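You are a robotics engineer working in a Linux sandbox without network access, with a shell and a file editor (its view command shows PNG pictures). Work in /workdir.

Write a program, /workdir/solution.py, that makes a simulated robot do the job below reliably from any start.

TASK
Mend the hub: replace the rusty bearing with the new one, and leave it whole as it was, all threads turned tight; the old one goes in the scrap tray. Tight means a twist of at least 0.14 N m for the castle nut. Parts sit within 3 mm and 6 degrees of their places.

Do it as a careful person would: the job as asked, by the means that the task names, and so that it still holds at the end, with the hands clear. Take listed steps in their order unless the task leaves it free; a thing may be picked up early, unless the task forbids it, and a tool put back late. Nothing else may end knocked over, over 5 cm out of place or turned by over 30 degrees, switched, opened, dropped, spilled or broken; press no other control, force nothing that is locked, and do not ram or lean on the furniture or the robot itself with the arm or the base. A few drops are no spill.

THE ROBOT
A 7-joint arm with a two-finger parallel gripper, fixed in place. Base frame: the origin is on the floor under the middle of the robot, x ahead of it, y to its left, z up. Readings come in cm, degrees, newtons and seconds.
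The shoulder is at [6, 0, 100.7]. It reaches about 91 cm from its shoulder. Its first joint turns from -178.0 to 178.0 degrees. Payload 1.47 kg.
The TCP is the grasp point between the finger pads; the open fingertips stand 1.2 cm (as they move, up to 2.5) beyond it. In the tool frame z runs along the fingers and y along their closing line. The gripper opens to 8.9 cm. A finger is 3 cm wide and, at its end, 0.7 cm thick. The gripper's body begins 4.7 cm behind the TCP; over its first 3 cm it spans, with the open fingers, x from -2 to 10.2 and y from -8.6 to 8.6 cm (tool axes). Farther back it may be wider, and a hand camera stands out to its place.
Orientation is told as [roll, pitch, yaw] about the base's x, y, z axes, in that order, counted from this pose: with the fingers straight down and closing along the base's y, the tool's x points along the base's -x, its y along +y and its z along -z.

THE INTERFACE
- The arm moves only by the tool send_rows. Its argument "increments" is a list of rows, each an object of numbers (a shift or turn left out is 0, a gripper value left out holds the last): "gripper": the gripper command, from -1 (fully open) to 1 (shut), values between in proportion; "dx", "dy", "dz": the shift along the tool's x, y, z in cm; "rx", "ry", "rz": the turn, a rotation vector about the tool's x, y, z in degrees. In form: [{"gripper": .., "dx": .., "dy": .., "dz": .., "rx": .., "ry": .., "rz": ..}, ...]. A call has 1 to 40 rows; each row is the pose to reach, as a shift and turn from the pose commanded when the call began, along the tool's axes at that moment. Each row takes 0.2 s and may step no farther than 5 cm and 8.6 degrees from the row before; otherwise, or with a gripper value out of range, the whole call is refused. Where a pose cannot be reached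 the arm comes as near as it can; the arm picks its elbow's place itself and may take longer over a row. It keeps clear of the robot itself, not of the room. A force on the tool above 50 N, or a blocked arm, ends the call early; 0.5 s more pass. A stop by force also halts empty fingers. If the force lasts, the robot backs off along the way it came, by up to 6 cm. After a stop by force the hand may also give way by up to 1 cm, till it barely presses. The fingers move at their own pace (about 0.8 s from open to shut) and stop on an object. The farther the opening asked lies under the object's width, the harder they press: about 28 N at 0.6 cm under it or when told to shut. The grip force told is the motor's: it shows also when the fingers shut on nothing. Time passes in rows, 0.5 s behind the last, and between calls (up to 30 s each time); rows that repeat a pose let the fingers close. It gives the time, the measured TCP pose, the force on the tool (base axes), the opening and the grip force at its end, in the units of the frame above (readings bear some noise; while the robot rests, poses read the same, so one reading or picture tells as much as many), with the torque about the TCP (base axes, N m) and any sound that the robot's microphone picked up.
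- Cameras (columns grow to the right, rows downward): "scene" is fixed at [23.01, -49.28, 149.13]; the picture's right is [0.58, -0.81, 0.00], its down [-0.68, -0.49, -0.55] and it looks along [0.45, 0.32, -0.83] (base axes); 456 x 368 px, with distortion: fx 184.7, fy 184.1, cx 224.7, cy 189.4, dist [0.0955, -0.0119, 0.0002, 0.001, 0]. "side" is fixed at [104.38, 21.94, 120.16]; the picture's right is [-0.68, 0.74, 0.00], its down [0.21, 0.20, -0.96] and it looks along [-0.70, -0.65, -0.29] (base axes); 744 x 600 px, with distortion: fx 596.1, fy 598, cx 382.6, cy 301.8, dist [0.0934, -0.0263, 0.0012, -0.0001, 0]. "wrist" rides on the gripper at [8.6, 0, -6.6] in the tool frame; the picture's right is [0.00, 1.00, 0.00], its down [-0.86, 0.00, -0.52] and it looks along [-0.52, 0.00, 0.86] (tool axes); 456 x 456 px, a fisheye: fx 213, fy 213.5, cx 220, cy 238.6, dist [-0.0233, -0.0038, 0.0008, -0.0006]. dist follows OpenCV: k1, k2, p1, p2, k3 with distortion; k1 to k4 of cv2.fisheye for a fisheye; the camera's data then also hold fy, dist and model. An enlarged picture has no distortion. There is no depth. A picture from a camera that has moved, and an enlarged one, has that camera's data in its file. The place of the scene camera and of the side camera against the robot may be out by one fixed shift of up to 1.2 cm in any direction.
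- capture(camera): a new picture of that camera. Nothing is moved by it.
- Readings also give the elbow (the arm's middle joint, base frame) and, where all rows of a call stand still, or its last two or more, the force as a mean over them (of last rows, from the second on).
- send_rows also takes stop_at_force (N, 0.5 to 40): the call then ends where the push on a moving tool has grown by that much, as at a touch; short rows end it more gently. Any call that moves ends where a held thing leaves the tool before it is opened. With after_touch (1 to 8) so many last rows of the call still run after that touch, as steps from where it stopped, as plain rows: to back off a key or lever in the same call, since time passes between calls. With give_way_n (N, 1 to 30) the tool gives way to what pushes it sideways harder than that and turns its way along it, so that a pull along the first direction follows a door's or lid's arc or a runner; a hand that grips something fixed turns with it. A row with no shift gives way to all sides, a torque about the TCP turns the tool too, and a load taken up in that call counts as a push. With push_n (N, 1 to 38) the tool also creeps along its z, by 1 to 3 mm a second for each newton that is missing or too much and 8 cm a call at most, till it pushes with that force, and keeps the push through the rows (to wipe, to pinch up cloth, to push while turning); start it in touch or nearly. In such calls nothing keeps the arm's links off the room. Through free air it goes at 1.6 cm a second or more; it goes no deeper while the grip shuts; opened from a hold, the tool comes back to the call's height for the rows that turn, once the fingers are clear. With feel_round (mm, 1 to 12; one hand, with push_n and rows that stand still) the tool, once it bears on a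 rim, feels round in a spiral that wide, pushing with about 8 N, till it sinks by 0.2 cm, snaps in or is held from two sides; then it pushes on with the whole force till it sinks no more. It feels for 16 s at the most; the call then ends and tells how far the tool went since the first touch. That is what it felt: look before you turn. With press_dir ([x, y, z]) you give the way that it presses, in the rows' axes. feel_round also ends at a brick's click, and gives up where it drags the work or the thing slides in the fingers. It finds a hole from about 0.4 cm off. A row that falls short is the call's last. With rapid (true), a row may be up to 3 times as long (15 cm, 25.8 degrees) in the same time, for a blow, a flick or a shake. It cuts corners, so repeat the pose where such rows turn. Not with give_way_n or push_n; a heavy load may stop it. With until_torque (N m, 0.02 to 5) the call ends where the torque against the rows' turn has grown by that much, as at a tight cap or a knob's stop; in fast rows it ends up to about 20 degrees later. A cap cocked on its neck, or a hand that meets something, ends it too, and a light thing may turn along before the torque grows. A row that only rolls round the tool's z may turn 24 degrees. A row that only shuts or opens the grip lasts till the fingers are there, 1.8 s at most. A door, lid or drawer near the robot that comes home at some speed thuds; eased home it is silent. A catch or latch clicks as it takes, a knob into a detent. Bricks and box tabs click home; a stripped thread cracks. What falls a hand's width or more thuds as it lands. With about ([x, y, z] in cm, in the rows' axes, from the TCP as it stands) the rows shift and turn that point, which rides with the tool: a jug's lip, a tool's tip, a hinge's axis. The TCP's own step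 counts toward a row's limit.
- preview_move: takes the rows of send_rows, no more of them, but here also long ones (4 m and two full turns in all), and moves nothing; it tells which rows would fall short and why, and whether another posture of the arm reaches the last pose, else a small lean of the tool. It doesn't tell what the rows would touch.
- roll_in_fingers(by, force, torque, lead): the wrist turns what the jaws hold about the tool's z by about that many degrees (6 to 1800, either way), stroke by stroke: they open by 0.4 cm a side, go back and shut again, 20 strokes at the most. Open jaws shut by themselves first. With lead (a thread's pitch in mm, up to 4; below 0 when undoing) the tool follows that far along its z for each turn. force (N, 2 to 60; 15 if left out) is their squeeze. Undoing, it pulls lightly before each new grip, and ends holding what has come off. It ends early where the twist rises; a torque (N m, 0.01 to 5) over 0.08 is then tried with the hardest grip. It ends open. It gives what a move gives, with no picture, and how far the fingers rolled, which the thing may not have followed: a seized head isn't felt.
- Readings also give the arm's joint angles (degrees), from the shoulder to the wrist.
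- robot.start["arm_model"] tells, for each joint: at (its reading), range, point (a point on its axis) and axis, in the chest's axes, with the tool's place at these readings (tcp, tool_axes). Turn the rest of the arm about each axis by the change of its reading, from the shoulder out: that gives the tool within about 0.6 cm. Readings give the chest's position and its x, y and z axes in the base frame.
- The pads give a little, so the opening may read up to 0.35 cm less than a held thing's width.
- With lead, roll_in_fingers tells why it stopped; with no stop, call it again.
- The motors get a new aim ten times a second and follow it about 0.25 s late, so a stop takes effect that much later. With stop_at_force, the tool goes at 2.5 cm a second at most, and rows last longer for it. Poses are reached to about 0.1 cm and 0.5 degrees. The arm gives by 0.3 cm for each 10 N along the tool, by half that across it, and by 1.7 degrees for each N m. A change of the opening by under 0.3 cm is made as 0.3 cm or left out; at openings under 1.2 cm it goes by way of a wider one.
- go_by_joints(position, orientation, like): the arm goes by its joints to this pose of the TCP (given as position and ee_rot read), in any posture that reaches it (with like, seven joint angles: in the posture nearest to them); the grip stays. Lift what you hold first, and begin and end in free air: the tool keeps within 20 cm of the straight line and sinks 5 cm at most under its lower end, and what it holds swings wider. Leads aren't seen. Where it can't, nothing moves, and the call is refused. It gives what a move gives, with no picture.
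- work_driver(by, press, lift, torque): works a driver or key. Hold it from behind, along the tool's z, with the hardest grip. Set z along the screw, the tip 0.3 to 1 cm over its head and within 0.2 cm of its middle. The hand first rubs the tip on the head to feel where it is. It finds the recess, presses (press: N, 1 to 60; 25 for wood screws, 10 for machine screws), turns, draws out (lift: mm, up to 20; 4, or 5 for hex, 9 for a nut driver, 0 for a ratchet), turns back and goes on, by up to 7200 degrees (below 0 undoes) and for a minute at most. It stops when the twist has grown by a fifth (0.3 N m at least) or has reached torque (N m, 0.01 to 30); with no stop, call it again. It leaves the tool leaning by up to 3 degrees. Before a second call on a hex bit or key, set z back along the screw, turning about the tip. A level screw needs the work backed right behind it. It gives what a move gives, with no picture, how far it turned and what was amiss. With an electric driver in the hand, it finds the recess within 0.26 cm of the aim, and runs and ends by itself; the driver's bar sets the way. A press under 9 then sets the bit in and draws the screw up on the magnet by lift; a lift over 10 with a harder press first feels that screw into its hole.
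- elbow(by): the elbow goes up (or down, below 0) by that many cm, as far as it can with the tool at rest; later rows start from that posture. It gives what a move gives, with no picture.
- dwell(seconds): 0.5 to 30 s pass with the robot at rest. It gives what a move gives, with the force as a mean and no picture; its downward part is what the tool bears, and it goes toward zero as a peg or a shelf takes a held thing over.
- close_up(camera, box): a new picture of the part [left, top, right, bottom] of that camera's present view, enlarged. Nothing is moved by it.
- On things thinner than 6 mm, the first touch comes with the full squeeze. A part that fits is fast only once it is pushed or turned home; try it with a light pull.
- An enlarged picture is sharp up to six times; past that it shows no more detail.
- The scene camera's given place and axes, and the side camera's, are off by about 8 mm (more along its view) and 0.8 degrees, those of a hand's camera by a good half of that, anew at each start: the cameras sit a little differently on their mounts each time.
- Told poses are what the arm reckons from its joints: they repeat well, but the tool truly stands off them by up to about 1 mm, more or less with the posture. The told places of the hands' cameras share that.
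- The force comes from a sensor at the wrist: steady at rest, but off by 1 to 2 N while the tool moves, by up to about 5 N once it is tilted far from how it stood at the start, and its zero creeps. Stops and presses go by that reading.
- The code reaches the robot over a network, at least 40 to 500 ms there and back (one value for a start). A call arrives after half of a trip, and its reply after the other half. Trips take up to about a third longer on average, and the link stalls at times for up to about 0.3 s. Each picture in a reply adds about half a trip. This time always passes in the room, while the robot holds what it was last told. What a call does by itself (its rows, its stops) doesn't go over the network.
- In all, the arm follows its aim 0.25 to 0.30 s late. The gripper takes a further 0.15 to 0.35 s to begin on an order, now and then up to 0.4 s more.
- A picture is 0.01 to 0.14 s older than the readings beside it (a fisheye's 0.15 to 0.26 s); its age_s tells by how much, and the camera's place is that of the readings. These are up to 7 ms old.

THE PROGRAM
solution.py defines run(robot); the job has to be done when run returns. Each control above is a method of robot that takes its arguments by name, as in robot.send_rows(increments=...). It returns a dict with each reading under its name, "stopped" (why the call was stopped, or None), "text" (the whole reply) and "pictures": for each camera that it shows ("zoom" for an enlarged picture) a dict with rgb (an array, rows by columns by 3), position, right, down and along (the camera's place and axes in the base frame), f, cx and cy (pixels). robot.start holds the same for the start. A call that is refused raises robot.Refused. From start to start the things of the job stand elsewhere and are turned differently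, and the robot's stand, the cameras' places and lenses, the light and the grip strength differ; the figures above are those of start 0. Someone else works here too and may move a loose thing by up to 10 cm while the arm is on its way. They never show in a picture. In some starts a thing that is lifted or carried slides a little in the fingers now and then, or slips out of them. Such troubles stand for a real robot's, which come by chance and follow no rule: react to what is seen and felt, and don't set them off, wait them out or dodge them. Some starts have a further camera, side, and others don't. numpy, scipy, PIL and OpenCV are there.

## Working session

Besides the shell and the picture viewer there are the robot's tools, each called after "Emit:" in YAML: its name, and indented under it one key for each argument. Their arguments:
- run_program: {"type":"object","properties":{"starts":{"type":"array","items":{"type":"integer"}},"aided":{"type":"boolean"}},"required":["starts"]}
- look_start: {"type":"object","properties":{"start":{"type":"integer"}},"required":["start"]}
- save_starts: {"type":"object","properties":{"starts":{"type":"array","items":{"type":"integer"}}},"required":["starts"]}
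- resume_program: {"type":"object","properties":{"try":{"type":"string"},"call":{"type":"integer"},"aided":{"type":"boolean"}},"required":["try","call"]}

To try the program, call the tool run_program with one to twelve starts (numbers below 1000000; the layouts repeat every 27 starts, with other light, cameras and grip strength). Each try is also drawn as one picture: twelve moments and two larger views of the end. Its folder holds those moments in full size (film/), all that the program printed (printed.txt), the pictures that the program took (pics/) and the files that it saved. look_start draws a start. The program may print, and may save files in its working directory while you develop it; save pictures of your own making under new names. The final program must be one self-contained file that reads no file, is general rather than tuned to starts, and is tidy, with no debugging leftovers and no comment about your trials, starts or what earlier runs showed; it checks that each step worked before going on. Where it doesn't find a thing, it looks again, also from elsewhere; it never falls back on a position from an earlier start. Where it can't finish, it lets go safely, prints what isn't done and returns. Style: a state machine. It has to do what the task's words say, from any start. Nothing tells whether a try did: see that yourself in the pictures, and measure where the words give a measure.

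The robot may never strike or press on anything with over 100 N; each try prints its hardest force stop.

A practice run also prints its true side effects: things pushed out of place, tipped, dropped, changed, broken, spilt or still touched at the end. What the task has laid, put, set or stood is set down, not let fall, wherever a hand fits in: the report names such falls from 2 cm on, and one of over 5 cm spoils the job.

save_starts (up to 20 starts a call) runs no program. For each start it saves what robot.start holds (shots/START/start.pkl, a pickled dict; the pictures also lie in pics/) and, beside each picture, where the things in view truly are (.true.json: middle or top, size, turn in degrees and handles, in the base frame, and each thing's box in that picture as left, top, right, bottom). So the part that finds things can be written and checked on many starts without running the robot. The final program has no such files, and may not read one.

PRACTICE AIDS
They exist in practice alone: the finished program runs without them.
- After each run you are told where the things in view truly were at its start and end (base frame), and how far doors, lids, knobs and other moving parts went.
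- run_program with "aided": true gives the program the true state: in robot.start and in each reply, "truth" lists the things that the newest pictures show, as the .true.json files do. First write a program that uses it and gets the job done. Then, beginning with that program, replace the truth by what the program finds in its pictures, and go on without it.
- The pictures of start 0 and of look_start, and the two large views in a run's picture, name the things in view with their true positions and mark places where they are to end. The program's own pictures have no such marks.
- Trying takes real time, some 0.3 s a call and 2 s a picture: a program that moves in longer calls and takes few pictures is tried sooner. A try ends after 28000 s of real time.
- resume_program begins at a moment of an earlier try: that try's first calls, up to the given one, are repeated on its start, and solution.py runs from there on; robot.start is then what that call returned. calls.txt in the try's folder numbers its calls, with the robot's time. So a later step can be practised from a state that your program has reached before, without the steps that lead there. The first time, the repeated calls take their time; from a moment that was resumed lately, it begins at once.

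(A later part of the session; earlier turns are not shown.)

```bash
cd /workdir; cat src/f_site*
```

```text
# ----------------------------------------------------------------- looking

USUAL_BENCH_HEIGHT = 74.0
HUB_SEAT = 3.4
TRAVEL_HEIGHT = 18.0
LOOK_HEIGHT = 34.0

# Poses about the hub: (turn, tilt, back, aside, height).
CALIBRATION_POSES = ((0, 20, 25, 0, 34), (0, 50, 22, 0, 26), (65, 20, 12, -13, 27), (0, 30, 10, 0, 22),
                     (0, 0, 8.6, 0, 24), (-65, 20, 12, 13, 27))
SURVEY_POSES = ((-50, 20, 18, 20, 28), (0, 10, 25, 0, 30), (50, 20, 18, -20, 28), (0, 20, 8, 0, 30))
FURTHER_POSES = ((-30, 0, 6, 24, 24), (0, 0, 30, 16, 24), (0, 0, 30, -16, 24), (30, 0, 6, -24, 24))


class Site:
    """What the robot knows of the bench, and the looking that keeps it up to date."""

    def __init__(self, arm):
        self.arm = arm
        self.cap = Part('dust cap', CAP, 'steel', 9.3, 5.48, 1.1, 0.28)
        self.nut = Part('castle nut', NUT, 'black', 11.45, 2.4, 0.3, 0.14, period=60, phase=30)
        self.lock_washer = Part('toothed washer', LOCK_WASHER, 'blue', 11.2, 3.1, -0.3, 0.25, period=30,
                                lies=(0, 25), spares=(0.7,), makeshift=(-PINCH_TILT, 20))
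        self.washer = Part('spindle washer', WASHER, 'brass', 10.9, 3.84, -0.2, 0.25,
                           lies=(0, 25), spares=(0.7,), makeshift=(-PINCH_TILT, 20))
        self.outer_bearing = Part('outer bearing', OUTER_BEARING, 'steel', 9.2, 3.9, 0.9, 0.3, touch=6.0)
        self.hub = Hub('hub', HUB, 'green', HUB_SEAT, 5.47, 3.0, 0.22, period=90,
                       lies=(0, 20, 40, 70, 110, 131, 155, 180), makeshift=(0, 25, 52), touch=7.0)
        self.old_bearing = Part('rusty bearing', BEARING, 'rust', 3.4, 4.45, 0.15, 0.2)
        self.new_bearing = Part('new bearing', BEARING, 'steel', 3.4, 4.45, 0.15, 0.33, touch=6.0)
        self.parts = [self.cap, self.nut, self.lock_washer, self.washer, self.outer_bearing, self.hub,
                      self.old_bearing, self.new_bearing]
        self.bench = None
        self.bench_rgb = None
        self.heading = None
        self.views = []
        self.first_views = []   # of the bench before anything was moved
        self.axis_sightings = collections.defaultdict(list)     # by the tilt of the hand

    # -- what is known

    def on_spindle(self, part):
        return part.pose is not None and part.pose.tilt < 45 and apart(part.pose.origin, self.bench.foot) < 0.6

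    def above_seat(self, part):
        return part.pose.origin[2] - self.bench.z - part.seat

    def seated(self, part):
        return self.on_spindle(part) and -0.5 < self.above_seat(part) < 0.35

    def seat_pose(self, part, yaw=0.0):
        return Pose(self.bench.foot + part.seat * UP, turn(yaw * UP))

    def placed(self, but=None):
        """Shapes and poses of what is known; a part is left out with all that shares its axis."""
        placed = [(SPINDLE, Pose(self.bench.foot))] + [(p.shape, p.pose) for p in self.parts if p.pose and p is not but]
        if self.hub.pose:
            placed.append((RIDERS, self.hub.pose))
        return [item for item in placed if not (but and but.pose and apart(item[1].origin, but.pose.origin) < 0.6)]

    # -- getting about

    def travel(self, position, axes):
        """Go up to where nothing is in the way, across, and down again with care."""
        arm, safe = self.arm, self.bench.z + TRAVEL_HEIGHT
        if apart(arm.position, position) > 1.0 or np.linalg.norm(arm.way_to(position, axes)[1]) > 10:
            if arm.position[2] < safe - 0.1:
                arm.move(at_height(arm.position, safe), step=2.5)
            arm.move(at_height(position, max(position[2], safe)), axes)
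        else:
            arm.move(at_height(position, max(position[2], arm.position[2])), axes)
        if arm.position[2] > position[2] + 0.1 and arm.sink(position[2], guard=6, slow=0):
            raise Trouble('something is in the way')

    def pose_about(self, point, turned, tilt, back, aside, height):
        position = point - back * toward(self.heading) + aside * toward(self.heading + 90)
        return at_height(position, self.bench.z + height), attitude(self.heading + turned, tilt)

    def tour(self, poses):
        """Go to each of these poses about the hub that the arm can reach."""
        for about in poses:
            pose = self.pose_about(self.bench.foot, *about)
            if apart(pose[0], self.arm.shoulder) > NEAREST and self.arm.can_reach([pose]):
                self.travel(*pose)
                yield pose

    def go_home(self):
        """Stand back from the hub with the elbow up and the wrist unwound."""
        arm, home = self.arm, self.pose_about(self.bench.foot, *CALIBRATION_POSES[0])
        self.travel(at_height(arm.position, max(arm.position[2], self.bench.z + TRAVEL_HEIGHT)), arm.axes)
        with contextlib.suppress(OutOfReach):
            self.travel(home[0], arm.axes)
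        arm.go_by_joints(*home)

    def straighten_arm(self):
        if max(abs(self.arm.joints[2]), abs(self.arm.joints[4])) > 45:
            self.go_home()

    # -- the hub, the camera and the bench

    def hub_guesses(self):
        """Green patches in the pictures at hand, then in pictures from all round."""
        arm = self.arm
        views = [View(p) for name, p in arm.robot.start['pictures'].items() if name != 'wrist'] + [arm.first_view]
        yield from self.green_patches(views)
        for heading in (0, -45, -90, -135, 45, 90, 135):
            arm.go_by_joints(at_height(arm.shoulder + 38 * toward(heading), USUAL_BENCH_HEIGHT + 38),
                             attitude(heading, 35))
            yield from self.green_patches([arm.wide_view()])

    def green_patches(self, views):
        points = grid(at_height(self.arm.shoulder, USUAL_BENCH_HEIGHT + HUB_SEAT + FLANGE_TOP), 80, 1.0)
        share = sum(colour_share([v], 'green', np.median(v.rgb[v.rgb.max(2) > 25], 0), points) for v in views)
        found = patches(share / len(views), points, HUB.radius, 0.12)
        return [point for point, _ in found if 30 < apart(point, self.arm.shoulder) < 76][:2]

    def find_hub(self):
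        arm = self.arm
        for guess in self.hub_guesses():
            azimuth = heading_of(guess - arm.shoulder)
            arm.go_by_joints(at_height(guess - 22 * toward(azimuth), USUAL_BENCH_HEIGHT + LOOK_HEIGHT),
                             attitude(azimuth, 35))
            for flange in self.green_patches([arm.wide_view()]):
                view = arm.close_view(flange, 11)
                pose = self.fit_capped_hub([view], Pose(flange - FLANGE_TOP * UP), across(view, flange, 2.0, 3.0))
                pose = fit_turned([view], HUB, pose, level(0.1), self.hub.period, [(CAP, self.cap_on(pose))])
                if pose.score > self.hub.least_score:
                    return self.set_hub(pose)
        raise Trouble('the hub was not found')

    def cap_on(self, hub_pose):
        return Pose(hub_pose.origin + (self.cap.seat - HUB_SEAT) * UP)

    def fit_capped_hub(self, views, pose, freedoms):
        for _ in range(2):
            pose = fit(views, HUB, pose, freedoms, [(CAP, self.cap_on(pose))])
            freedoms = 0.4 * np.array(freedoms)
        return pose

    def set_hub(self, pose):
        azimuth = heading_of(pose.origin - self.arm.shoulder)
        self.heading = azimuth + wrap(pose.yaw - azimuth, 90)
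        self.bench = Bench(pose.origin - HUB_SEAT * UP)
        self.hub.pose = self.seat_pose(self.hub, self.heading)
        self.cap.pose = self.seat_pose(self.cap)
        for part in self.parts:
            part.last_seen = self.bench.foot

    def calibrate(self):
        """Learn how the wrist camera sits on its mount from views of the flange from all sides."""
        arm, hub = self.arm, self.hub.pose
        flange = hub.point(FLANGE_TOP * UP)
        arm.mount_error = np.zeros(6)
        close, sightings, self.views = [], [], []
        for _ in self.tour(CALIBRATION_POSES):
            view = arm.close_view(flange, 9)
            pose = self.fit_capped_hub([view], hub, across(view, flange, 1.5, 1.2) + spins(3 * UP))
            if pose.score > self.hub.least_score:
                close.append(view)
                sightings.append(pose.point(FLANGE_TOP * UP))
            self.views.append(arm.wide_view())
        if len(close) < 5:
            raise Trouble('too few views show the hub')
        error, flange, miss = mount_error(close, sightings)
        if miss > 0.12:
            raise Trouble('the views of the hub do not agree')
        arm.mount_error = error
        for view in close + self.views:
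            view.remount(error)
        pose = self.fit_capped_hub(close, Pose(flange - FLANGE_TOP * UP, hub.axes), spins(3 * UP))
        self.set_hub(pose)

    def survey(self, poses=SURVEY_POSES, keep=False):
        """Look over the bench and map what stands on it."""
        bench = self.bench
        self.views = self.views if keep else []
        self.views += [self.arm.wide_view() for _ in self.tour(poses)]
        near = grid(bench.foot - 10 * toward(self.heading), 20, 2.0)
        self.bench_rgb = np.median(np.vstack([v.sample(v.rgb, near)[v.shows(near)] for v in self.views]), 0)
        bench.carve(self.views, self.bench_rgb)
        self.see_tray(self.views)
        for part in self.parts:
            if part.pose:
                self.note(part, part.pose)

    def see_tray(self, views):
        """Find the red tray in these views; tells if they show it whole."""
        bench = self.bench
        share = colour_share(views, 'red', self.bench_rgb, bench.points + 0.8 * TRAY_RIM * UP)
        red = cv2.morphologyEx((share > 0.6).astype(np.uint8), cv2.MORPH_OPEN, disc(0.5, bench.CELL))
        count, labels = cv2.connectedComponents(red)
        for label in range(1, count):
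            middle, size, angle = cv2.minAreaRect(bench.points[labels == label][:, :2].astype(np.float32))
            if np.all(np.abs(sorted(size, reverse=True) - TRAY_SIZE) < 2.2):
                bench.tray = Pose([*middle, bench.z], turn((angle + 90 * (size[0] < size[1])) * UP))
                bench.forget(bench.in_tray(bench.points, 1.5))
                return True
        return False

    def see_tray_again(self):
        """Make sure of the tray's place."""
        for pose in itertools.islice(self.viewpoints(self.bench.tray.origin - 4 * toward(self.heading)), 2):
            self.travel(*pose)
            if self.see_tray([self.arm.wide_view()]):
                return
        self.survey()
        if not self.see_tray(self.views):
            raise Trouble('the scrap tray was not found')

    def see_axis(self, tilt=0.0):
        """Measure the spindle's axis from above, with the hand as it will work there."""
        arm, bench = self.arm, self.bench
        back = max((attitude(0, tilt) @ CAMERA_PLACE)[0], 6.5)
        self.straighten_arm()
        self.travel(*self.pose_about(bench.foot, 0, tilt, back, 0, TRAVEL_HEIGHT))
        view = arm.close_view(bench.foot + SPINDLE.height * UP, 2.5)
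        pose = fit([view], SPINDLE, Pose(bench.foot), level(0.2))
        if pose.score < 0.2:
            raise Trouble('the spindle cannot be made out')
        self.axis_sightings[tilt].append(pose.origin)
        bench.foot = np.median(self.axis_sightings[tilt], axis=0)

    # -- the parts

    def note(self, part, pose):
        part.pose, part.last_seen = pose, pose.origin
        self.bench.forget(self.bench.distances(part.middle(pose)) <= part.shape.radius + 1.5)

    def recognise(self, part, pose, views):
        """Take a fitted pose for the part's if the edges and the colour bear it out; tells if they do."""
        part.pose = None
        twin = any(p.pose and p.shape is part.shape and apart(p.pose.origin, pose.origin) < 1 for p in self.parts)
        if twin or pose.score < part.least_score:
            return False
        mirroring = part.colour == 'steel' and pose.score > 1.5 * part.least_score
        shares = [colour_share([v], part.colour, self.bench_rgb, silhouette(v, part.shape, pose)).mean() for v in views]
        if mirroring or min(shares) > 0.25:
            self.note(part, pose)
        return part.pose is not None

    def look(self, part, guess, reach=0.8):
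        """Look at the place where the part should be; tells if it is there."""
        view = self.arm.close_view(part.middle(guess), part.shape.radius + reach + 1)
        part.pose, period = guess, part.period
        if not self.on_spindle(part):
            freedoms, others = level(reach), self.placed(but=part)
            if 12 < guess.tilt < 168:
                freedoms, period = freedoms + spins(8 * UP), 0
        elif part in (self.cap, self.hub):
            freedoms, others = level(0.2) + slides(reach * UP), []
        else:
            spindle = Pose(self.bench.foot)
            if part.shape is not BEARING:   # the tip in the same picture is the better measure of the axis
                spindle = fit([view], SPINDLE, spindle, level(0.35))
            guess = Pose(at_height(spindle.origin, guess.origin[2]), guess.axes)
            reach *= min(1.0, apart(view.eye, guess.origin) / 6)    # straight from above, height does not show
            freedoms, others = slides(0.15 * view.hand[1][:, 1], reach * UP), [(SPINDLE, spindle)]
        return self.recognise(part, fit_turned([view], part.shape, guess, freedoms, period, others), [view])

    def viewpoints(self, point):
        """Free poses from which a place is seen, each from another side."""
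        grown = self.bench.grown(self.placed())
        for turned, tilt, back in ((0, 0, -2), (80, 0, -2), (-80, 0, -2), (0, 35, 14), (60, 35, 14), (-60, 35, 14),
                                   (0, 55, 25), (0, -10, -6)):
            heading = self.heading + turned
            pose = at_height(point - back * toward(heading), self.bench.z + TRAVEL_HEIGHT), attitude(heading, tilt)
            if (apart(pose[0], self.arm.shoulder) > NEAREST and self.bench.room(grown, *pose, FULL_OPENING) >= 1
                    and self.arm.can_reach([pose])):
                yield pose

    def look_from_above(self, part, guess):
        """Go and look at the place where the part should be, from a second side too if need be."""
        for pose in itertools.islice(self.viewpoints(part.middle(guess)), 2):
            self.travel(*pose)
            if self.look(part, guess):
                return True
        return False

    def examine(self, part, place):
        """Look at a place from two sides; tells if the part lies there, whichever way."""
        views = []
        for pose in itertools.islice(self.viewpoints(place), 2):
            self.travel(*pose)
            views.append(self.arm.close_view(place + part.shape.height / 2 * UP, part.shape.radius + 3))
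        if not views:
            return False
        others, rough = self.placed(), []
        for tilt in part.lies:
            step = 20 if 45 < tilt < 135 else 45
            headings = range(0, 360, step) if tilt % 180 else range(0, int(part.period) or 1, 15)
            freedoms = level(1.5) + slides(0.5 * UP) + spins(8 * UP)
            spun = {0, part.period / 2} if tilt % 180 else {0}
            poses = (part.resting(tilt, place, heading, spin) for heading in headings for spin in spun)
            rough.append(best_of(fit(views, part.shape, pose, freedoms, others) for pose in poses))
        for reach in (0.5, 0.2):
            freedoms = level(reach) + slides(reach * UP) + spins(*(25 * reach * np.eye(3)))
            rough = [fit(views, part.shape, pose, freedoms, others) for pose in rough]
        return self.recognise(part, best_of(rough), views)

    def ground(self):
        """The places on which a dropped part may lie."""
        bench = self.bench
        points = bench.points + np.minimum(bench.heights([]), TRAY_FLOOR)[..., None] * UP
        if self.hub.pose:
            points[bench.distances(self.hub.pose.origin) < HUB.radius, 2] = self.hub.pose.origin[2] + FLANGE_TOP
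        return points

    def likely_places(self, part, colour):
        """Where the survey shows a new patch of the part's size in this colour, the most likely first."""
        bench, points = self.bench, self.ground()
        now, before = (colour_share(views, colour, self.bench_rgb, points + part.shape.height / 2 * UP)
                       for views in (self.views, self.first_views))
        known = [p for p in self.parts if p.pose and p is not self.hub]
        places = [(point, strength - apart(point, part.last_seen) / 150) for point, strength in
                  patches(now * (1 - 0.7 * before), points, part.shape.radius, 0.15)
                  if apart(point, bench.foot) > 2 and bench.clutter[bench.cells(point)] < 8 + 2 * part.shape.radius
                  and all(apart(point, p.pose.origin) > p.shape.radius for p in known)]
        return [point for point, _ in sorted(places, key=lambda place: -place[1])]

    def search(self, part):
        """Find a part wherever it lies: on the spindle, on the hub, in the tray or on the bench."""
        part.pose = None
        if apart(part.last_seen, self.bench.foot) < 4:
            if self.look_from_above(part, self.seat_pose(part).moved(np.r_[0.3 * UP, 0, 0, 0])):
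                return
        elif self.examine(part, self.ground()[self.bench.cells(part.last_seen)]):
            return
        self.survey()
        self.comb(part)

    def comb(self, part):
        """Examine the places that the survey suggests; failing those, survey further out."""
        tried = []
        for further, colour in ((False, part.colour), (True, part.colour), (False, 'thing')):
            if further:
                self.survey(FURTHER_POSES, keep=True)
            fresh = [p for p in self.likely_places(part, colour) if all(apart(p, t) > 1.5 for t in tried)]
            for place in fresh[:4]:
                tried.append(place)
                if self.examine(part, place):
                    return
        raise Trouble(f'the {part.name} was not found')
```

```bash
cd /workdir; cat src/a_* src/b_* src/d_*
```

```text
"""Replace the hub's rusty inner bearing.

The robot finds the hub, calibrates its wrist camera on it and maps the bench. It takes off the dust
cap and the castle nut, lifts off the hub with the outer bearing and the washers riding in it, lays
the rusty bearing in the scrap tray, seats the new one and builds everything up again. Each state
looks before it acts and checks what it did; a part that was dropped or moved is searched for.

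Lengths are in cm, angles in degrees, forces in N.
"""
import collections
import contextlib
import dataclasses
import functools
import itertools
import math

import cv2
import numpy as np
from scipy.spatial.transform import Rotation

# ---------------------------------------------------------------- geometry

UP = np.array([0.0, 0.0, 1.0])
FLAT = np.array([1.0, 1.0, 0.0])
TOOL_ZERO = np.diag([-1.0, 1.0, -1.0])


def unit(v):
    return v / (np.linalg.norm(v, axis=-1, keepdims=True) + 1e-12)


def turn(rotation_vector):
    """Rotation matrix of a rotation vector in degrees."""
    return Rotation.from_rotvec(rotation_vector, degrees=True).as_matrix()


def toward(heading):
    return np.array([math.cos(math.radians(heading)), math.sin(math.radians(heading)), 0.0])


def heading_of(v):
    return math.degrees(math.atan2(v[1], v[0]))


def wrap(angle, period=360.0):
    return (angle + period / 2) % period - period / 2


def apart(a, b):
    """Distance seen from above."""
    return float(np.linalg.norm((np.asarray(a) - b)[:2]))


def at_height(point, z):
    return np.array([point[0], point[1], z], float)


def attitude(heading, tilt=0.0):
    """Tool axes: fingers down, camera toward the heading, fingertips swung that way by the tilt."""
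    s, c = math.sin(math.radians(tilt)), math.cos(math.radians(tilt))
    x, z = c * toward(heading) + s * UP, s * toward(heading) - c * UP
    return np.column_stack([x, np.cross(z, x), z])


def axes_of(ee_rot):
    return Rotation.from_euler('xyz', ee_rot, degrees=True).as_matrix() @ TOOL_ZERO


def ee_rot_of(axes):
    return Rotation.from_matrix(axes @ TOOL_ZERO).as_euler('xyz', degrees=True).tolist()


# ------------------------------------------------------------------ shapes

def fingertip(width):
    """How far the fingertips stand beyond the TCP."""
    return float(np.interp(width, [0, 2, 4, 5, 6, 7, 8.9], [2.45, 2.5, 2.4, 2.27, 2.08, 1.84, 1.2]))


def hand_boxes(width, margin=0.0):
    """The hand as boxes in the tool's axes; the wrist and the camera come last."""
    half, tip = width / 2, fingertip(width)
    boxes = []
    for x, y, z in ((1.5, (half, half + 0.75), (tip - 1.2, tip)),
                    (1.6, (half, half + 1.5), (tip - 4.0, tip - 1.2)),
                    (1.5, (half - 0.3, half + 2.4), (-3.2, tip - 4.0)),
                    (1.2, (min(half, 2.0), half + 3.6), (-4.6, -3.2)),
                    (0.8, (5.0, min(half + 4.9, 8.6)), (-8.0, -4.2))):
        boxes += [([-x, y[0], z[0]], [x, y[1], z[1]]), ([-x, -y[1], z[0]], [x, -y[0], z[1]])]
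    boxes += [([-2.7, -5.4, -8.0], [2.7, 5.4, -4.55]), ([-3.6, -5.4, -15.0], [3.6, 5.4, -8.0]),
              ([-5.7, -2.5, -12.6], [-3.0, 2.5, -7.2]), ([-4.5, -4.5, -24.0], [4.5, 4.5, -15.0]),
              ([7.0, -1.6, -10.5], [11.0, 1.6, -4.7])]
    return [(np.array(low) - margin, np.array(high) + margin) for low, high in boxes]


@functools.lru_cache(maxsize=None)
def hand_points(width):
    """Points that fill the hand."""
    boxes = [np.meshgrid(*(np.linspace(a, b, int((b - a) / 0.6) + 2) for a, b in zip(low, high)))
             for low, high in hand_boxes(width)]
    return np.vstack([np.stack(box, axis=-1).reshape(-1, 3) for box in boxes])


class Shape:
    """A turned part: its outline as (radius, height) corners, and which of them show as rings.

    Walls are the pairs of corners whose sides show. Studs are (ring radius, radius, foot, top).
    """

    def __init__(self, outline, rings, walls=(), studs=None):
        self.outline = np.array(outline, float)
        self.radius, self.height = self.outline.max(0)
        self.bore = self.outline[:, 0].min()
        self.walls = [self.outline[list(pair)] for pair in walls]
        self.studs = studs
        self.solid = np.zeros((int(self.height * 50) + 3, int(self.radius * 50) + 3), np.uint8)
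        cv2.fillPoly(self.solid, [np.round(self.outline * 50).astype(np.int32)], 1)
        self.solid = cv2.erode(self.solid, np.ones((3, 3), np.uint8))
        circles = [(np.array([0, 0, h]), r) for r, h in self.outline[list(rings)]]
        if studs:
            circles += [(studs[0] * toward(a) + studs[3] * UP, studs[1] * 0.8) for a in (45, 135, 225, 315)]
        self.points, self.directions = map(np.vstack, zip(*(self.ring(*c) for c in circles)))
        self.discs = circles
        self.hull = np.vstack([self.ring(h * UP, r)[0] for r, h in self.outline])

    @staticmethod
    def ring(middle, radius):
        spokes = np.array([toward(a) for a in np.linspace(0, 360, int(16 + 18 * radius), endpoint=False)])
        return middle + radius * spokes, np.cross(UP, spokes)

    @staticmethod
    def line(a, b):
        steps = np.linspace(0.1, 0.9, max(2, int(np.linalg.norm(b - a) / 0.2)))[:, None]
        return a + steps * (b - a), np.tile(unit(b - a), (len(steps), 1))

    def contains(self, points):
        r = (np.hypot(points[..., 0], points[..., 1]) * 50 + 0.5).astype(int)
        h = np.floor(points[..., 2] * 50 + 0.5).astype(int)
        rows, columns = self.solid.shape
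        inside = (h > 0) & (self.solid[np.clip(h, 0, rows - 1), np.minimum(r, columns - 1)] > 0)
        if self.studs:
            ring, radius, foot, top = self.studs
            off = np.abs(points[..., :2]) - ring * math.sqrt(0.5)
            inside |= ((np.hypot(off[..., 0], off[..., 1]) < radius) & (points[..., 2] > foot)
                       & (points[..., 2] < top - 0.03))
        return inside

    def hides(self, points, eye):
        """Which points the shape covers, seen from the eye (all in the shape's frame)."""
        rays = unit(eye - points)
        nearest = np.einsum('ij,ij->i', self.height / 2 * UP - points, rays)[:, None]
        span = math.hypot(self.radius, self.height / 2)
        steps = np.linspace(0, 1, 70) ** 1.5 * np.minimum(2 * span, np.maximum(nearest + span, 0))
        steps += np.maximum(nearest - span, 0.06)
        return self.contains(points[:, None] + steps[..., None] * rays[:, None]).any(1)

    def edges(self, eye):
        parts = [(self.points, self.directions)]
        for (r0, h0), (r1, h1) in self.walls:
            lean = (r0 + (r1 - r0) / (h1 - h0) * (eye[2] - h0)) / (math.hypot(*eye[:2]) + 1e-9)
            for side in (-1, 1) if abs(lean) < 0.9 else ():
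                spoke = toward(heading_of(eye) + side * math.degrees(math.acos(lean)))
                parts.append(self.line(r0 * spoke + h0 * UP, r1 * spoke + h1 * UP))
        points, directions = map(np.vstack, zip(*parts))
        seen = ~self.hides(points, eye)
        return points[seen], directions[seen]


class Stamped(Shape):
    """A flat part with a round hole: slabs of (corners, foot, top) that stand on one another."""

    def __init__(self, slabs, bore):
        self.radius = max(np.linalg.norm(corners, axis=1).max() for corners, _, _ in slabs)
        self.height, self.bore, self.walls = slabs[-1][2], bore, ()
        self.tops = np.zeros((201, 201), np.float32)
        parts = [self.ring(h * UP, bore) for h in (0, slabs[0][2])]
        for corners, foot, top in slabs:
            cv2.fillPoly(self.tops, [np.round(corners[:, :2] * 50 + 100).astype(np.int32)], top)
            for a, b in zip(corners, np.roll(corners, 1, axis=0)):
                parts.append(self.line(a + top * UP, b + top * UP))
                if top - foot > 0.4:
                    parts.append(self.line(a + foot * UP, a + top * UP))
                if top - foot > 0.8:
                    parts.append(self.line(a + foot * UP, b + foot * UP))
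        cv2.circle(self.tops, (100, 100), round(bore * 50), 0, -1)
        self.tops = cv2.erode(self.tops, np.ones((3, 3), np.uint8))
        self.points, self.directions = map(np.vstack, zip(*parts))
        self.discs = [(self.height * UP, self.radius)]
        self.hull = self.points

    def contains(self, points):
        x, y = (np.clip(points[..., i] * 50 + 100.5, 0, 200).astype(int) for i in (0, 1))
        return (points[..., 2] > 0.02) & (points[..., 2] < self.tops[y, x] - 0.02)


def castle_nut():
    slabs = [(np.array([1.385 * toward(a) for a in range(30, 390, 60)]), 0, 1.07)]
    tooth = np.array([[0.88, -0.265, 0], [1.12, -0.265, 0], [1.12, 0.265, 0], [0.88, 0.265, 0]])
    return Stamped(slabs + [(tooth @ turn(a * UP), 1.07, 1.58) for a in range(0, 360, 60)], 0.87)


def toothed_washer():
    tooth = ((1.31, -13), (1.57, -2), (1.57, 2), (1.31, 13))
    return Stamped([(np.array([r * toward(a + b) for a in range(0, 360, 30) for r, b in tooth]), 0, 0.2)], 0.84)


CAP = Shape([(2.55, 0), (2.78, 0), (2.78, 0.15), (2.68, 0.2), (2.49, 4.1), (1.5, 4.3), (0, 4.4), (0, 4.25),
             (2.4, 3.95)], rings=(0, 1, 2, 4), walls=[(3, 4)])
NUT = castle_nut()
LOCK_WASHER = toothed_washer()
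WASHER = Shape([(0.85, 0), (1.92, 0), (1.92, 0.3), (0.85, 0.3)], rings=(1, 2, 3))
OUTER_BEARING = Shape([(1.1, 0), (1.56, 0), (1.56, 0.09), (1.78, 0.09), (1.96, 1.5), (1.96, 1.65), (1.76, 1.65),
                       (1.76, 1.7), (1.0, 1.7), (1.0, 0.1)], rings=(0, 1, 3, 5, 7, 8), walls=[(3, 4)])
BEARING = Shape([(1.29, 0), (2.27, 0), (2.27, 0.15), (2.09, 1.51), (1.88, 1.51), (1.88, 1.6), (1.29, 1.6)],
                rings=(0, 1, 3, 5, 6), walls=[(2, 3)])
HUB = Shape([(2.42, 0), (2.74, 0), (2.74, 1.45), (6.17, 1.45), (6.17, 2.2), (2.74, 2.2), (2.74, 5.9), (2.5, 5.9),
             (2.5, 6.5), (2.08, 6.5)], rings=(0, 1, 3, 4, 6, 9), walls=[(1, 2), (5, 6)], studs=(4.99, 0.52, 2.2, 4.5))
FLANGE_FOOT, FLANGE_TOP = HUB.outline[3:5, 1]
NOSE_RADIUS = HUB.outline[8, 0]
RIDERS = Shape([(0.85, 5.8), (1.97, 5.8), (1.97, 8.0), (0.85, 8.0)], rings=(2,))  # what rides in the hub
SPINDLE = Shape([(0, 0), (1.7, 0), (1.7, 3.4), (1.24, 3.4), (1.24, 5.2), (0.98, 7.5), (0.98, 10.1), (0.8, 10.25),
                 (0.8, 12.8), (0.66, 12.95), (0, 12.95)], rings=(8, 9), walls=[(7, 8)])
THREAD_PITCH = 1.5  # mm
PLATE_REACH, PLATE_HEIGHT = 9.0, 0.8
BLOCK_REACH, BLOCK_HEIGHT = 2.9, 2.6
TRAY_SIZE, TRAY_RIM, TRAY_FLOOR = np.array([13.0, 11.0]), 3.0, 0.4


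# ------------------------------------------------------------------- parts

LEAST_TILT, MOST_TILT = -12.0, 58.0     # of the hand near the bench
PINCH_TILT = 6.0                        # the pads' corners get a better hold of a washer than their ends


@dataclasses.dataclass(eq=False)
class Part:
    """A loose part, how it is gripped and what is known of it."""

    name: str
    shape: Shape
    colour: str
    seat: float             # height of its underside over the bench when it is mounted
    width: float            # opening of the fingers that hold it
    grip_height: float      # height of the fingertips over its underside; below 0 they feel for what it lies on
    least_score: float      # a fit below this is something else
    period: float = 0.0     # it looks the same after this turn; 0 for a round part
    phase: float = 0.0      # heading, from its yaw, that suits the fingers
    lies: tuple = (0, 25, 55, 90, 120, 155, 180)    # tilts about which it may come to rest
    spares: tuple = (1.6, 0.8)      # how much wider than it the fingers may open
    makeshift: tuple = (0, 25, 45)  # tilts of the hand that will do to move it elsewhere
    touch: float = 3.0      # force that tells that it has been set down
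    pose: Pose = None
    last_seen: np.ndarray = None

    @property
    def thin(self):
        return self.grip_height < 0

    def middle(self, pose):
        return pose.point(self.shape.height / 2 * UP)

    def lowest(self, pose):
        return float(pose.point(self.shape.hull)[:, 2].min())

    def resting(self, tilt, place, heading=0.0, spin=0.0):
        """Its pose when it lies on a place, spun about its axis and with its top tilted toward the heading."""
        pose = Pose(np.zeros(3), turn(heading * UP) @ turn([0, tilt, 0]) @ turn(spin * UP))
        return Pose(place - at_height(self.middle(pose), self.lowest(pose)), pose.axes)

    def upright(self, pose):
        return pose.tilt < 45

    def on_side(self, pose):
        return not self.upright(pose) and pose.tilt < 135

    def span(self, pose, heading):
        """How wide it stands between the open fingers."""
        return float(np.ptp(pose.point(self.shape.hull) @ toward(heading + 90))) if self.on_side(pose) else self.width

    def grip_width(self, pose, heading):
        """How wide it is once the pads have squared it up, by its faces or by its rim."""
        return self.shape.height if abs(toward(heading + 90) @ pose.axes[:, 2]) > 0.7 else self.width

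    def grip_pose(self, pose, heading, tilt):
        """Where the hand takes it: by the pads' corner if the hand is or will be slanted."""
        axes, middle = attitude(heading, tilt), self.middle(pose)
        s, c = axes[2, 0], -axes[2, 2]
        offset = -min(1.05, 0.6 * self.shape.radius) if tilt > 0 or not self.upright(pose) else 0.0
        if self.thin:
            offset = -1.2 * np.sign(tilt)
        tips = middle[2] - self.shape.height / 2 + (self.grip_height if self.upright(pose) else 0.2)
        if self.on_side(pose):
            tips = self.lowest(pose) + 0.2
        depth = fingertip(self.grip_width(pose, heading)) + (tips - middle[2] + offset * s + 1.5 * abs(s)) / c
        return middle - axes @ [offset, 0, depth], axes

    def ways(self, ahead, tilt):
        """Headings and tilts of the hand at which it can be taken, each with what speaks against it."""
        pose = self.pose
        if self.on_side(pose):
            crown = heading_of(pose.axes[:, 2])
            return ([(crown, LEAST_TILT, 0), (crown + 180, MOST_TILT - 4, 0.8)]
                    + [(crown + a, t, 2) for a in range(0, 360, 90) for t in self.makeshift])
        headings = (pose.yaw + self.phase if self.period else ahead) + np.arange(0, 360, self.period or 15)
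        wanted = tilt if self.upright(pose) else LEAST_TILT
        askew = 4 * np.abs([toward(h + 90) @ pose.axes[:, 2] for h in headings])
        return [(h, t, a + 2 * (t != wanted)) for h, a in zip(headings, askew) for t in {wanted, *self.makeshift}]


class Hub(Part):
    """It is taken by its nose, also when it leans on something; once fallen over, it has to be tipped back."""

    def upright(self, pose):
        return pose.tilt < 70

    def ways(self, ahead, tilt):
        ways = super().ways(ahead, tilt) if self.upright(self.pose) else []
        return [(h, t, drawback + 12 * (1 + attitude(h, t)[:, 2] @ self.pose.axes[:, 2])) for h, t, drawback in ways]

    def flange_grips(self, rim):
        """Poses of the hand that take the flange by its faces, between the studs and toward this side of its rim."""
        pose, axis = self.pose, self.pose.axes[:, 2]
        spokes = [pose.axes @ toward(a) for a in range(0, 360, 90)]
        tips = [pose.point((FLANGE_FOOT + FLANGE_TOP) / 2 * UP) + 4.1 * spoke for spoke in spokes if spoke @ rim > 0.6]
        backs = [turn(lean * axis) @ rim for lean in (0, 30, -30)]
        return [(tip + fingertip(0) * back, np.column_stack([np.cross(back, y), y, -back]))
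                for back in backs for tip in tips for y in (axis, -axis)]


# ------------------------------------------------------------- bench model

class Bench:
    """How high things stand around the spindle, seen from above."""

    CELL = 0.5
    MARGINS = (0.0, 0.5, 1.0, 1.5)

    def __init__(self, foot):
        self.z = foot[2]
        self.foot = foot
        self.points = grid(foot, 44, self.CELL)
        self.clutter = np.zeros(self.points.shape[:2], np.float32)
        self.tray = None

    def cells(self, points):
        index = np.round((points[..., :2] - self.points[0, 0, :2]) / self.CELL).astype(int)
        index = np.clip(index, 0, len(self.clutter) - 1)
        return index[..., 0], index[..., 1]

    def distances(self, middle):
        return np.linalg.norm(self.points[..., :2] - middle[:2], axis=-1)

    def carve(self, views, bench_rgb):
        """A place is free from that height on where some view shows bare bench through it."""
        masks = [colour_mask(view, 'thing', bench_rgb) for view in views]
        filled = np.ones(self.clutter.shape, bool)
        self.clutter[:] = 0
        for height in (0.3, *range(1, 10), *range(10, 30, 2)):
            points = self.points[filled][None] + height * UP
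            free = sum(view.shows(points) & (view.sample(mask, points) < 0.5) for view, mask in zip(views, masks))
            filled[filled] = free[0] == 0
            self.clutter[filled] = height + 0.7
            if not filled.any():
                break
        self.clutter = cv2.morphologyEx(self.clutter, cv2.MORPH_CLOSE, disc(1.0, self.CELL))
        self.clutter[(self.distances(self.foot) <= PLATE_REACH) & (self.clutter > 0)] = PLATE_HEIGHT
        self.clutter[self.distances(self.foot) <= BLOCK_REACH] = BLOCK_HEIGHT

    def seen_bare(self, place):
        """Whether the bench goes on around a place: beyond its edge, nothing shows bare bench."""
        return np.mean(self.clutter[self.distances(place) < 4] < 8) > 0.9

    def in_tray(self, points, margin=0.0):
        return np.all(np.abs(self.tray.local(points)[..., :2]) <= TRAY_SIZE / 2 + margin, axis=-1)

    def forget(self, where):
        """Take something that is known by its shape out of the clutter."""
        self.clutter[where & (self.distances(self.foot) > PLATE_REACH - 0.5)] = 0

    def heights(self, placed):
        """The clutter with the tray and these (shape, pose) pairs standing on it."""
        heights = self.clutter.copy()
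        if self.tray:
            heights[self.in_tray(self.points, 0.1)] = TRAY_RIM
            heights[self.in_tray(self.points, -0.5)] = TRAY_FLOOR
        for shape, pose in placed:
            for middle, radius in shape.discs:
                top = pose.point(middle)[2] - self.z + radius * math.sin(math.radians(pose.tilt))
                covered = self.distances(pose.point(middle)) <= radius + 0.1
                heights[covered] = np.maximum(heights[covered], top)
        return heights

    def grown(self, placed):
        """The heights, widened by each of the margins."""
        heights = self.heights(placed)
        return [cv2.dilate(heights, disc(margin, self.CELL)) for margin in self.MARGINS]

    def underside(self, position, axes, opening):
        """How low the hand hangs over each place."""
        points = position + hand_points(round(opening, 1)) @ axes.T
        lowest = np.full(self.clutter.shape, 99, np.float32)
        np.minimum.at(lowest, self.cells(points), points[:, 2] - self.z)
        return lowest

    def room(self, grown, position, axes, opening):
        """The widest margin that the hand keeps from everything; below 0, the more so the more it is in the way."""
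        lowest = self.underside(position, axes, opening)
        overlaps = [np.maximum(heights - lowest, 0)[heights > 0].sum() for heights in grown]
        kept = [margin for margin, overlap in zip(self.MARGINS, overlaps) if overlap == 0]
        return max(kept, default=-1 - math.log1p(overlaps[0]))
```

```bash
cd /workdir; cat src/c_* src/e_*
```

```text
# ------------------------------------------------------------------ vision

FISHEYE_REACH = 1.02  # radians off the axis within which the wrist camera is used
EDGE_CONTRAST = 14.0  # Lab difference at which an edge counts half


class View:
    """A picture with its camera model and, for the wrist camera, the hand's pose and opening."""

    def __init__(self, picture, hand=None, mount_error=np.zeros(6)):
        self.rgb = np.asarray(picture['rgb'], np.uint8)
        self.told_eye = np.array(picture['position'], float)
        self.told_axes = unit(np.array([picture[k] for k in ('right', 'down', 'along')], float))
        self.focal = np.array([picture['f'], picture.get('fy', picture['f'])])
        self.middle = np.array([picture['cx'], picture['cy']])
        self.fisheye = picture.get('model') == 'fisheye'
        self.dist = list(picture.get('dist', [0.0] * 4))
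        self.hand = hand
        self.edge_maps = {}
        self.remount(mount_error)

    def remount(self, error):
        """Correct the told camera pose by a shift and a turn in the tool's axes."""
        tool = self.hand[1] if self.hand else np.eye(3)
        self.eye = self.told_eye + tool @ error[:3]
        self.axes = self.told_axes @ turn(tool @ error[3:]).T

    def project(self, points):
        d = (points - self.eye) @ self.axes.T
        r = np.hypot(d[..., 0], d[..., 1]) + 1e-9
        k = self.dist
        if self.fisheye:
            t = np.minimum(np.arctan2(r, d[..., 2]), 1.5)
            q = t * t
            image_r = t * (1 + q * (k[0] + q * (k[1] + q * (k[2] + q * k[3]))))
        else:
            t = np.minimum(r / np.maximum(d[..., 2], 1e-3), 2.5)
            image_r = t * (1 + t * t * (k[0] + t * t * k[1]))
        return self.middle + self.focal * d[..., :2] * (image_r / r)[..., None]

    def shows(self, points):
        """Which points lie in the picture and are not behind the hand."""
        px = self.project(points)
        seen = np.all((px > 2) & (px < np.array(self.rgb.shape[1::-1]) - 3), axis=-1)
        if self.fisheye:
            seen &= unit(points - self.eye) @ self.axes[2] > math.cos(FISHEYE_REACH)
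        if self.hand:
            position, axes, width = self.hand
            eye = (self.eye - position) @ axes
            ray = (points - position) @ axes - eye
            for low, high in hand_boxes(width, margin=0.15)[:-2]:
                a, b = (low - eye) / (ray + 1e-9), (high - eye) / (ray + 1e-9)
                enter, leave = np.minimum(a, b).max(-1), np.maximum(a, b).min(-1)
                seen &= ~((enter < leave) & (enter > 0) & (enter < 1))
        return seen

    def sample(self, image, points):
        """Values of an image of this view at an array (rows, columns, 3) of points."""
        return cv2.remap(image, self.project(points).astype(np.float32), None, cv2.INTER_LINEAR)

    def edge_map(self, blur):
        """Edge strength (0 to 1) times the cosine and sine of twice the edge's direction."""
        if blur not in self.edge_maps:
            smooth = cv2.GaussianBlur(cv2.cvtColor(self.rgb.astype(np.float32) / 255, cv2.COLOR_RGB2Lab), (0, 0), blur)
            gx, gy = (cv2.Sobel(smooth, cv2.CV_32F, *d) * (blur + 1) * 0.3 for d in ((1, 0), (0, 1)))
            xx, xy, yy = (gx * gx).sum(2), (gx * gy).sum(2), (gy * gy).sum(2)
            size = np.sqrt(xx + yy) + 1e-6
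            self.edge_maps[blur] = np.dstack([xx - yy, 2 * xy]) / (size * (size + EDGE_CONTRAST))[..., None]
        return self.edge_maps[blur]


class Pose:
    """Where a part is: the middle of its underside, its axes, and how well pictures bear that out."""

    def __init__(self, origin, axes=np.eye(3), score=0.0):
        self.origin, self.axes, self.score = np.array(origin, float), axes, score

    def point(self, local):
        return self.origin + np.asarray(local, float) @ self.axes.T

    def local(self, points):
        return (points - self.origin) @ self.axes

    def moved(self, twist):
        return Pose(self.origin + twist[:3], turn(twist[3:]) @ self.axes, self.score)

    @property
    def tilt(self):
        return math.degrees(math.acos(np.clip(self.axes[2, 2], -1, 1)))

    @property
    def yaw(self):
        return heading_of(self.axes[:, 0])


def visible_edges(view, shape, pose, others=()):
    """Points and directions of the shape's edges that the view can show."""
    points, directions = shape.edges(pose.local(view.eye))
    points, directions = pose.point(points), directions @ pose.axes.T
    seen = view.shows(points)
    for other, where in others:
        seen &= ~other.hides(where.local(points), where.local(view.eye))
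    return points[seen], directions[seen]


def fit(views, shape, pose, freedoms, others=(), rounds=4):
    """Lay the shape's edges on those in the views.

    Each freedom is a twist (shift, turn) that spans the range to be searched. The search narrows
    from round to round while the pictures are looked at more sharply.
    """
    random = np.random.default_rng(0)
    freedoms = np.array(freedoms, float)
    spread = 1.0
    for left in range(rounds - 1, -1, -1):
        terms = []
        for view in views:
            points, directions = visible_edges(view, shape, pose, others)
            if len(points) < 12:
                continue
            px = view.project(points)
            along = unit(view.project(points + 0.01 * directions) - px)
            normal = np.column_stack([along[:, 1] ** 2 - along[:, 0] ** 2, -2 * along[:, 0] * along[:, 1]])
            shifts = np.array([view.project(pose.moved(0.01 * f).point(pose.local(points))) - px for f in freedoms])
            shifts = (100 * shifts).astype(np.float32)
            reach = spread * np.linalg.norm(shifts, axis=2).mean(1).max()
            blur = int(np.clip(2 ** round(math.log2(max(reach / 10, 1))), 1, 4)) if left else 1
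            terms.append((view.edge_map(blur), px.astype(np.float32), shifts, normal.astype(np.float32)))
        if not terms:
            return Pose(pose.origin, pose.axes)
        best, size = np.zeros(len(freedoms)), spread
        for count in (900, 200, 120, 120):
            steps = best + size * random.uniform(-1, 1, (count, len(freedoms)))
            steps[0] = best
            scores = sum(np.einsum('snk,nk->s', cv2.remap(edges, px + np.tensordot(
                steps.astype(np.float32), shifts, 1), None, cv2.INTER_LINEAR), normal)
                for edges, px, shifts, normal in terms)
            best, size = steps[np.argmax(scores)], size * 0.4
        pose = pose.moved(best @ freedoms)
        pose.score = float(scores.max() / sum(len(term[1]) for term in terms))
        spread *= 0.3
    return pose


def best_of(poses):
    return max(poses, key=lambda pose: pose.score)


def fit_turned(views, shape, pose, freedoms, period, others=()):
    """The same for a shape that may stand turned about its axis, and looks alike after each period."""
    if not period:
        return fit(views, shape, pose, freedoms, others)
    axis = pose.axes[:, 2]
    starts = [pose.moved(np.r_[0, 0, 0, angle * axis]) for angle in np.arange(-period / 2, period / 2, 10)]
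    return best_of(fit(views, shape, start, freedoms + spins(5 * axis), others) for start in starts)


def slides(*shifts):
    return [np.r_[s, 0, 0, 0] for s in shifts]


def spins(*turns):
    return [np.r_[0, 0, 0, t] for t in turns]


def level(reach):
    return slides([reach, 0, 0], [0, reach, 0])


def across(view, point, reach, depth):
    """Freedoms across the line of sight and along it."""
    ray = unit(point - view.eye)
    side = unit(np.cross(ray, view.axes[0]))
    return slides(reach * side, reach * np.cross(ray, side), depth * ray)


def silhouette(view, shape, pose):
    """A row of points behind the shape that it covers in this view."""
    middle = pose.point(shape.height / 2 * UP)
    side, down, back = (f[:3] for f in across(view, middle, 1.3 * shape.radius, shape.radius + shape.height))
    steps = np.linspace(-1, 1, 21)
    points = (middle + back + steps[:, None, None] * side + steps[:, None] * down).reshape(-1, 3)
    return points[shape.hides(pose.local(points), pose.local(view.eye))][None]


def mount_error(views, sightings):
    """The wrist camera's mounting error and the place of one fixed point seen in several views.

    The sightings are reckoned with the camera as told. Also gives the greatest miss in cm.
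    """
    rows, misses = [np.eye(6, 9) / 0.5], [np.zeros(6)]
    for view, seen in zip(views, sightings):
        tool, ray = view.hand[1], seen - view.eye
        weight = (np.eye(3) - 0.75 * np.outer(unit(ray), unit(ray))) / 0.04
        swing = np.cross(tool.T, ray).T * math.pi / 180
        rows.append(weight @ np.hstack([tool, swing, -np.eye(3)]))
        misses.append(-weight @ seen)
    rows, misses = np.vstack(rows), np.concatenate(misses)
    solution = np.linalg.lstsq(rows, misses, rcond=None)[0]
    return solution[:6], solution[6:], 0.04 * float(np.abs(rows @ solution - misses)[6:].max())


def grid(middle, half, cell):
    steps = np.arange(-half, half + cell / 2, cell)
    return np.stack(np.broadcast_arrays(middle[0] + steps[:, None], middle[1] + steps, middle[2]), axis=-1)


def disc(radius, cell):
    steps = np.arange(-int(radius / cell), int(radius / cell) + 1) * cell
    return (np.hypot(steps[:, None], steps) <= radius + 1e-6).astype(np.uint8)


def colour_mask(view, colour, bench_rgb):
    """Pixels of a named colour, judged against the bench's so that the light does not matter."""
    ratio = np.log((cv2.GaussianBlur(view.rgb.astype(np.float32), (0, 0), 1) + 2) / (bench_rgb + 2))
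    light = ratio[..., 1].astype(np.float32)
    red, blue = ratio[..., 0] - light, ratio[..., 2] - light
    masks = {'green': (red < -0.22) & (blue < 0.2) & (light > -2.2),
             'red': (red > 0.7) & (blue > -0.15),
             'rust': (red > 0.35) & (blue < -0.3) & (light < -0.65),
             'blue': (red < -0.2) & (blue > 0.35),
             'black': (light < -0.75) & (np.abs(red) < 0.25) & (blue > -0.15),
             'brass': (blue < -0.28) & (red > -0.1) & (red < 0.45)}
    if colour in masks:
        return masks[colour].astype(np.float32)
    slope = np.hypot(cv2.Sobel(light, cv2.CV_32F, 1, 0), cv2.Sobel(light, cv2.CV_32F, 0, 1)) / 8
    thing = (np.hypot(red, blue) > 0.1) | (light < -0.8) | (light > 0.35) | (slope > 0.06)
    bare = 1 - cv2.morphologyEx(thing.astype(np.uint8), cv2.MORPH_CLOSE, np.ones((5, 5), np.uint8))
    _, labels, stats, _ = cv2.connectedComponentsWithStats(bare, connectivity=4)
    thing = (bare == 0) | (stats[labels, cv2.CC_STAT_AREA] < 500)
    if colour == 'steel':
        thing &= ~masks['green'] & (blue - red > -0.15)
    return thing.astype(np.float32)


def colour_share(views, colour, bench_rgb, points):
    """For each point, the share of the views that show it in this colour."""
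    seen = [view.shows(points) for view in views]
    hits = sum(s * view.sample(colour_mask(view, colour, bench_rgb), points) for s, view in zip(seen, views))
    return np.float32(hits / np.maximum(sum(seen), 1))


def patches(share, points, radius, least):
    """Places where the share is high over a disc of this radius and low around it, with their strength."""
    cell = points[1, 0, 0] - points[0, 0, 0]
    inner, outer = disc(radius, cell), disc(radius + 2.0, cell)
    inside, around = (cv2.filter2D(share, -1, k.astype(np.float32)) for k in (inner, outer))
    strength = inside / inner.sum() - (around - inside) / (outer.sum() - inner.sum())
    strength = cv2.GaussianBlur(strength, (0, 0), 1)
    peaks = np.argwhere((strength == cv2.dilate(strength, outer)) & (strength > least))
    return sorted(((points[i, j], float(strength[i, j])) for i, j in peaks), key=lambda peak: -peak[1])


# --------------------------------------------------------------------- arm

FULL_OPENING = 8.9
CAMERA_PLACE = np.array([8.6, 0.0, -6.6])
USUAL_POSTURES = ([-25, 0, 100, 0, 60, 0], [-25, 0, 130, 0, 60, 0], [0, 0, 100, 0, 60, 0])  # joints 2 to 7
NEAREST, FARTHEST = 33.0, 67.0  # distances from the shoulder between which the hand works freely


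class Trouble(Exception):
    """A step did not work."""


class OutOfReach(Trouble):
    """The arm fell short of a pose."""


class Slipped(Trouble):
    """The held part has left the fingers."""


class Arm:
    """Moves in the base frame, and pictures from the wrist."""

    def __init__(self, robot):
        self.robot = robot
        self.shoulder = np.add(robot.start['chest position'], robot.start['arm_model']['point'][1])
        self.opening = FULL_OPENING
        self.held_width = None
        self.mount_error = np.zeros(6)
        self.note(robot.start, resync=True)
        self.first_view = self.wide_view()

    def note(self, reply, resync=False):
        """Take in a reply; with resync, later moves count from where the tool is."""
        self.reply, self.settled = reply, False
        self.hand = (np.array(reply['position']), axes_of(reply['ee_rot']), reply['grip_width'])
        if resync:
            self.position, self.axes = self.hand[:2]

    @property
    def frame(self):
        return Pose(*self.hand[:2])

    @property
    def joints(self):
        return self.reply['joint angles']

    def way_to(self, position, axes):
        """Shift and turn in the tool's axes; a roll goes the way that the last joint allows."""
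        spin = Rotation.from_matrix(self.axes.T @ axes).as_rotvec(degrees=True)
        angle = np.linalg.norm(spin)
        if abs(spin[2]) > max(0.95 * angle, 90) and abs(self.joints[6] + spin[2]) > 180:
            spin *= 1 - 360 / angle
        return self.axes.T @ (position - self.position), spin

    def row(self, shift, spin):
        values = [1 - 2 * self.opening / FULL_OPENING, *shift, *spin]
        return dict(zip(('gripper', 'dx', 'dy', 'dz', 'rx', 'ry', 'rz'), map(float, values)))

    def can_reach(self, poses):
        rows = [self.row(*self.way_to(*pose)) for pose in poses]
        try:
            return 'fall short' not in self.robot.preview_move(increments=rows)['text']
        except self.robot.Refused:
            return False

    def send(self, steps, guard=None):
        """Send a row for each (shift, spin). With a guard, a push of that force ends them: tells if one did."""
        rows = [self.row(*step) for step in steps]
        reply = self.robot.send_rows(increments=rows, **({'stop_at_force': guard} if guard else {}))
        short = 'out of reach' in reply['text']
        self.position, self.axes = self.position + self.axes @ steps[-1][0], self.axes @ turn(steps[-1][1])
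        self.note(reply, resync=short or bool(reply['stopped']))
        if self.held_width and ('left the tool' in reply['text'] or self.hand[2] < self.held_width - 0.55):
            raise Slipped('the part slipped out of the fingers')
        if short:
            raise OutOfReach('a pose is out of reach')
        if reply['stopped'] and not (guard and 'as much as was asked' in reply['text']):
            raise Trouble(f'the arm was stopped: {reply["stopped"]}')
        return bool(reply['stopped'])

    def move(self, position=None, axes=None, step=4.5, guard=None, rest=1):
        """Go straight to a pose; tells if the guard ended the move."""
        position = self.position if position is None else position
        axes = self.axes if axes is None else axes
        shift, spin = self.way_to(position, axes)
        count = max(np.linalg.norm(shift) / step, np.linalg.norm(spin) / 8, 0.1)
        count = math.ceil(count if guard else count * math.pi / 2)
        if count + rest > 40:
            half_way = (self.position + position) / 2, self.axes @ turn(spin / 2)
            return self.move(*half_way, step, guard, 0) or self.move(position, axes, step, guard, rest)
        shares = np.arange(1, count + 1) / count
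        if not guard:
            shares = (1 - np.cos(shares * math.pi)) / 2
        return self.send([(share * shift, share * spin) for share in [*shares, *[1.0] * rest]], guard)

    def follow(self, poses):
        """Pass through poses that lie close together, a row for each."""
        for first in range(0, len(poses), 30):
            self.send([self.way_to(*pose) for pose in poses[first:first + 30]])

    def trim(self):
        """Take out what the last move missed its aim by."""
        position, axes = self.position, self.axes
        for _ in range(3):
            if np.linalg.norm(self.hand[0] - position) < 0.05:
                break
            self.note(self.reply, resync=True)
            self.move(position, axes, rest=3)

    def sink(self, z, guard, slow=1.0):
        """Go straight down to a height, the last stretch slowly; tells if a touch ended it."""
        if self.position[2] > z + slow and self.move(at_height(self.position, z + slow), step=0.5, guard=guard + 1):
            return True
        return slow > 0 and self.move(at_height(self.position, z), step=0.15, guard=guard)

    def set_opening(self, opening):
        self.opening = float(np.clip(opening, 0, FULL_OPENING))
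        self.move(rest=2)

    def pose_at(self, joints):
        """The tool's pose at these joint angles."""
        model = self.robot.start['arm_model']
        link = Pose(self.robot.start['chest position'])
        for angle, at, point, axis in zip(joints, model['at'], model['point'], model['axis']):
            swing = turn((angle - at) * unit(np.array(axis)))
            link = Pose(link.point(point - swing @ point), link.axes @ swing)
        return link.point(model['tcp']), link.axes @ np.transpose(model['tool_axes'])

    def swing(self, position, axes, like=None):
        """Go by the joints; tells if the robot found a way."""
        posture = {} if like is None else {'like': like.tolist()}
        try:
            reply = self.robot.go_by_joints(position=position.tolist(), orientation=ee_rot_of(axes), **posture)
        except self.robot.Refused:
            return False
        self.note(reply, resync=True)
        return True

    def go_by_joints(self, position, axes):
        """Go to a pose in free air, with the elbow up and the wrist unwound; by stages if the arm is wound up."""
        postures = [np.array([heading_of(position - self.shoulder), *posture]) for posture in USUAL_POSTURES]
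        for stages_left in (4, 3, 2, 1):
            if any(self.swing(position, axes, posture) for posture in postures):
                return
            self.note(self.robot.elbow(by=30), resync=True)
            stage = self.joints + (postures[0] - self.joints) / stages_left
            self.swing(*self.pose_at(stage), stage)
        if not any(self.swing(position, axes, posture) for posture in (*postures, None)):
            raise OutOfReach('the arm finds no way to its goal')

    def roll(self, calls=5, **how):
        """Turn what lies between the fingers until the robot gives a reason to stop; returns its words."""
        for _ in range(calls):
            self.note(self.robot.roll_in_fingers(**how), resync=True)
            if 'stopped:' in self.reply['text']:
                return self.reply['text'].split('stopped:')[1].strip()
        return 'it turns on and on'

    def settle(self):
        """Let the arm come to rest: a picture is a little older than the readings beside it."""
        if not self.settled:
            self.note(self.robot.dwell(seconds=0.6))
            self.settled = True

    def wide_view(self):
        self.settle()
        return View(self.robot.capture(camera='wrist')['pictures']['wrist'], self.hand, self.mount_error)

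    def close_view(self, point, half):
        """An enlarged picture of what lies within half of the point."""
        self.settle()
        first = self.first_view
        point = Pose(*first.hand[:2]).point(self.frame.local(point))
        side, down, _ = (freedom[:3] for freedom in across(first, point, half, 0))
        corners = first.project(point + np.array([side, -side, down, -down]))
        size = np.array(first.rgb.shape[1::-1])
        reach = np.clip(np.ptp(corners, axis=0).max() / 2, size[0] / 12, size[0] / 3.5)
        middle = np.clip(corners.mean(0), reach, size - reach)
        box = [int(v) for v in (*(middle - reach), *(middle + reach))]
        return View(self.robot.close_up(camera='wrist', box=box)['pictures']['zoom'], self.hand, self.mount_error)
```

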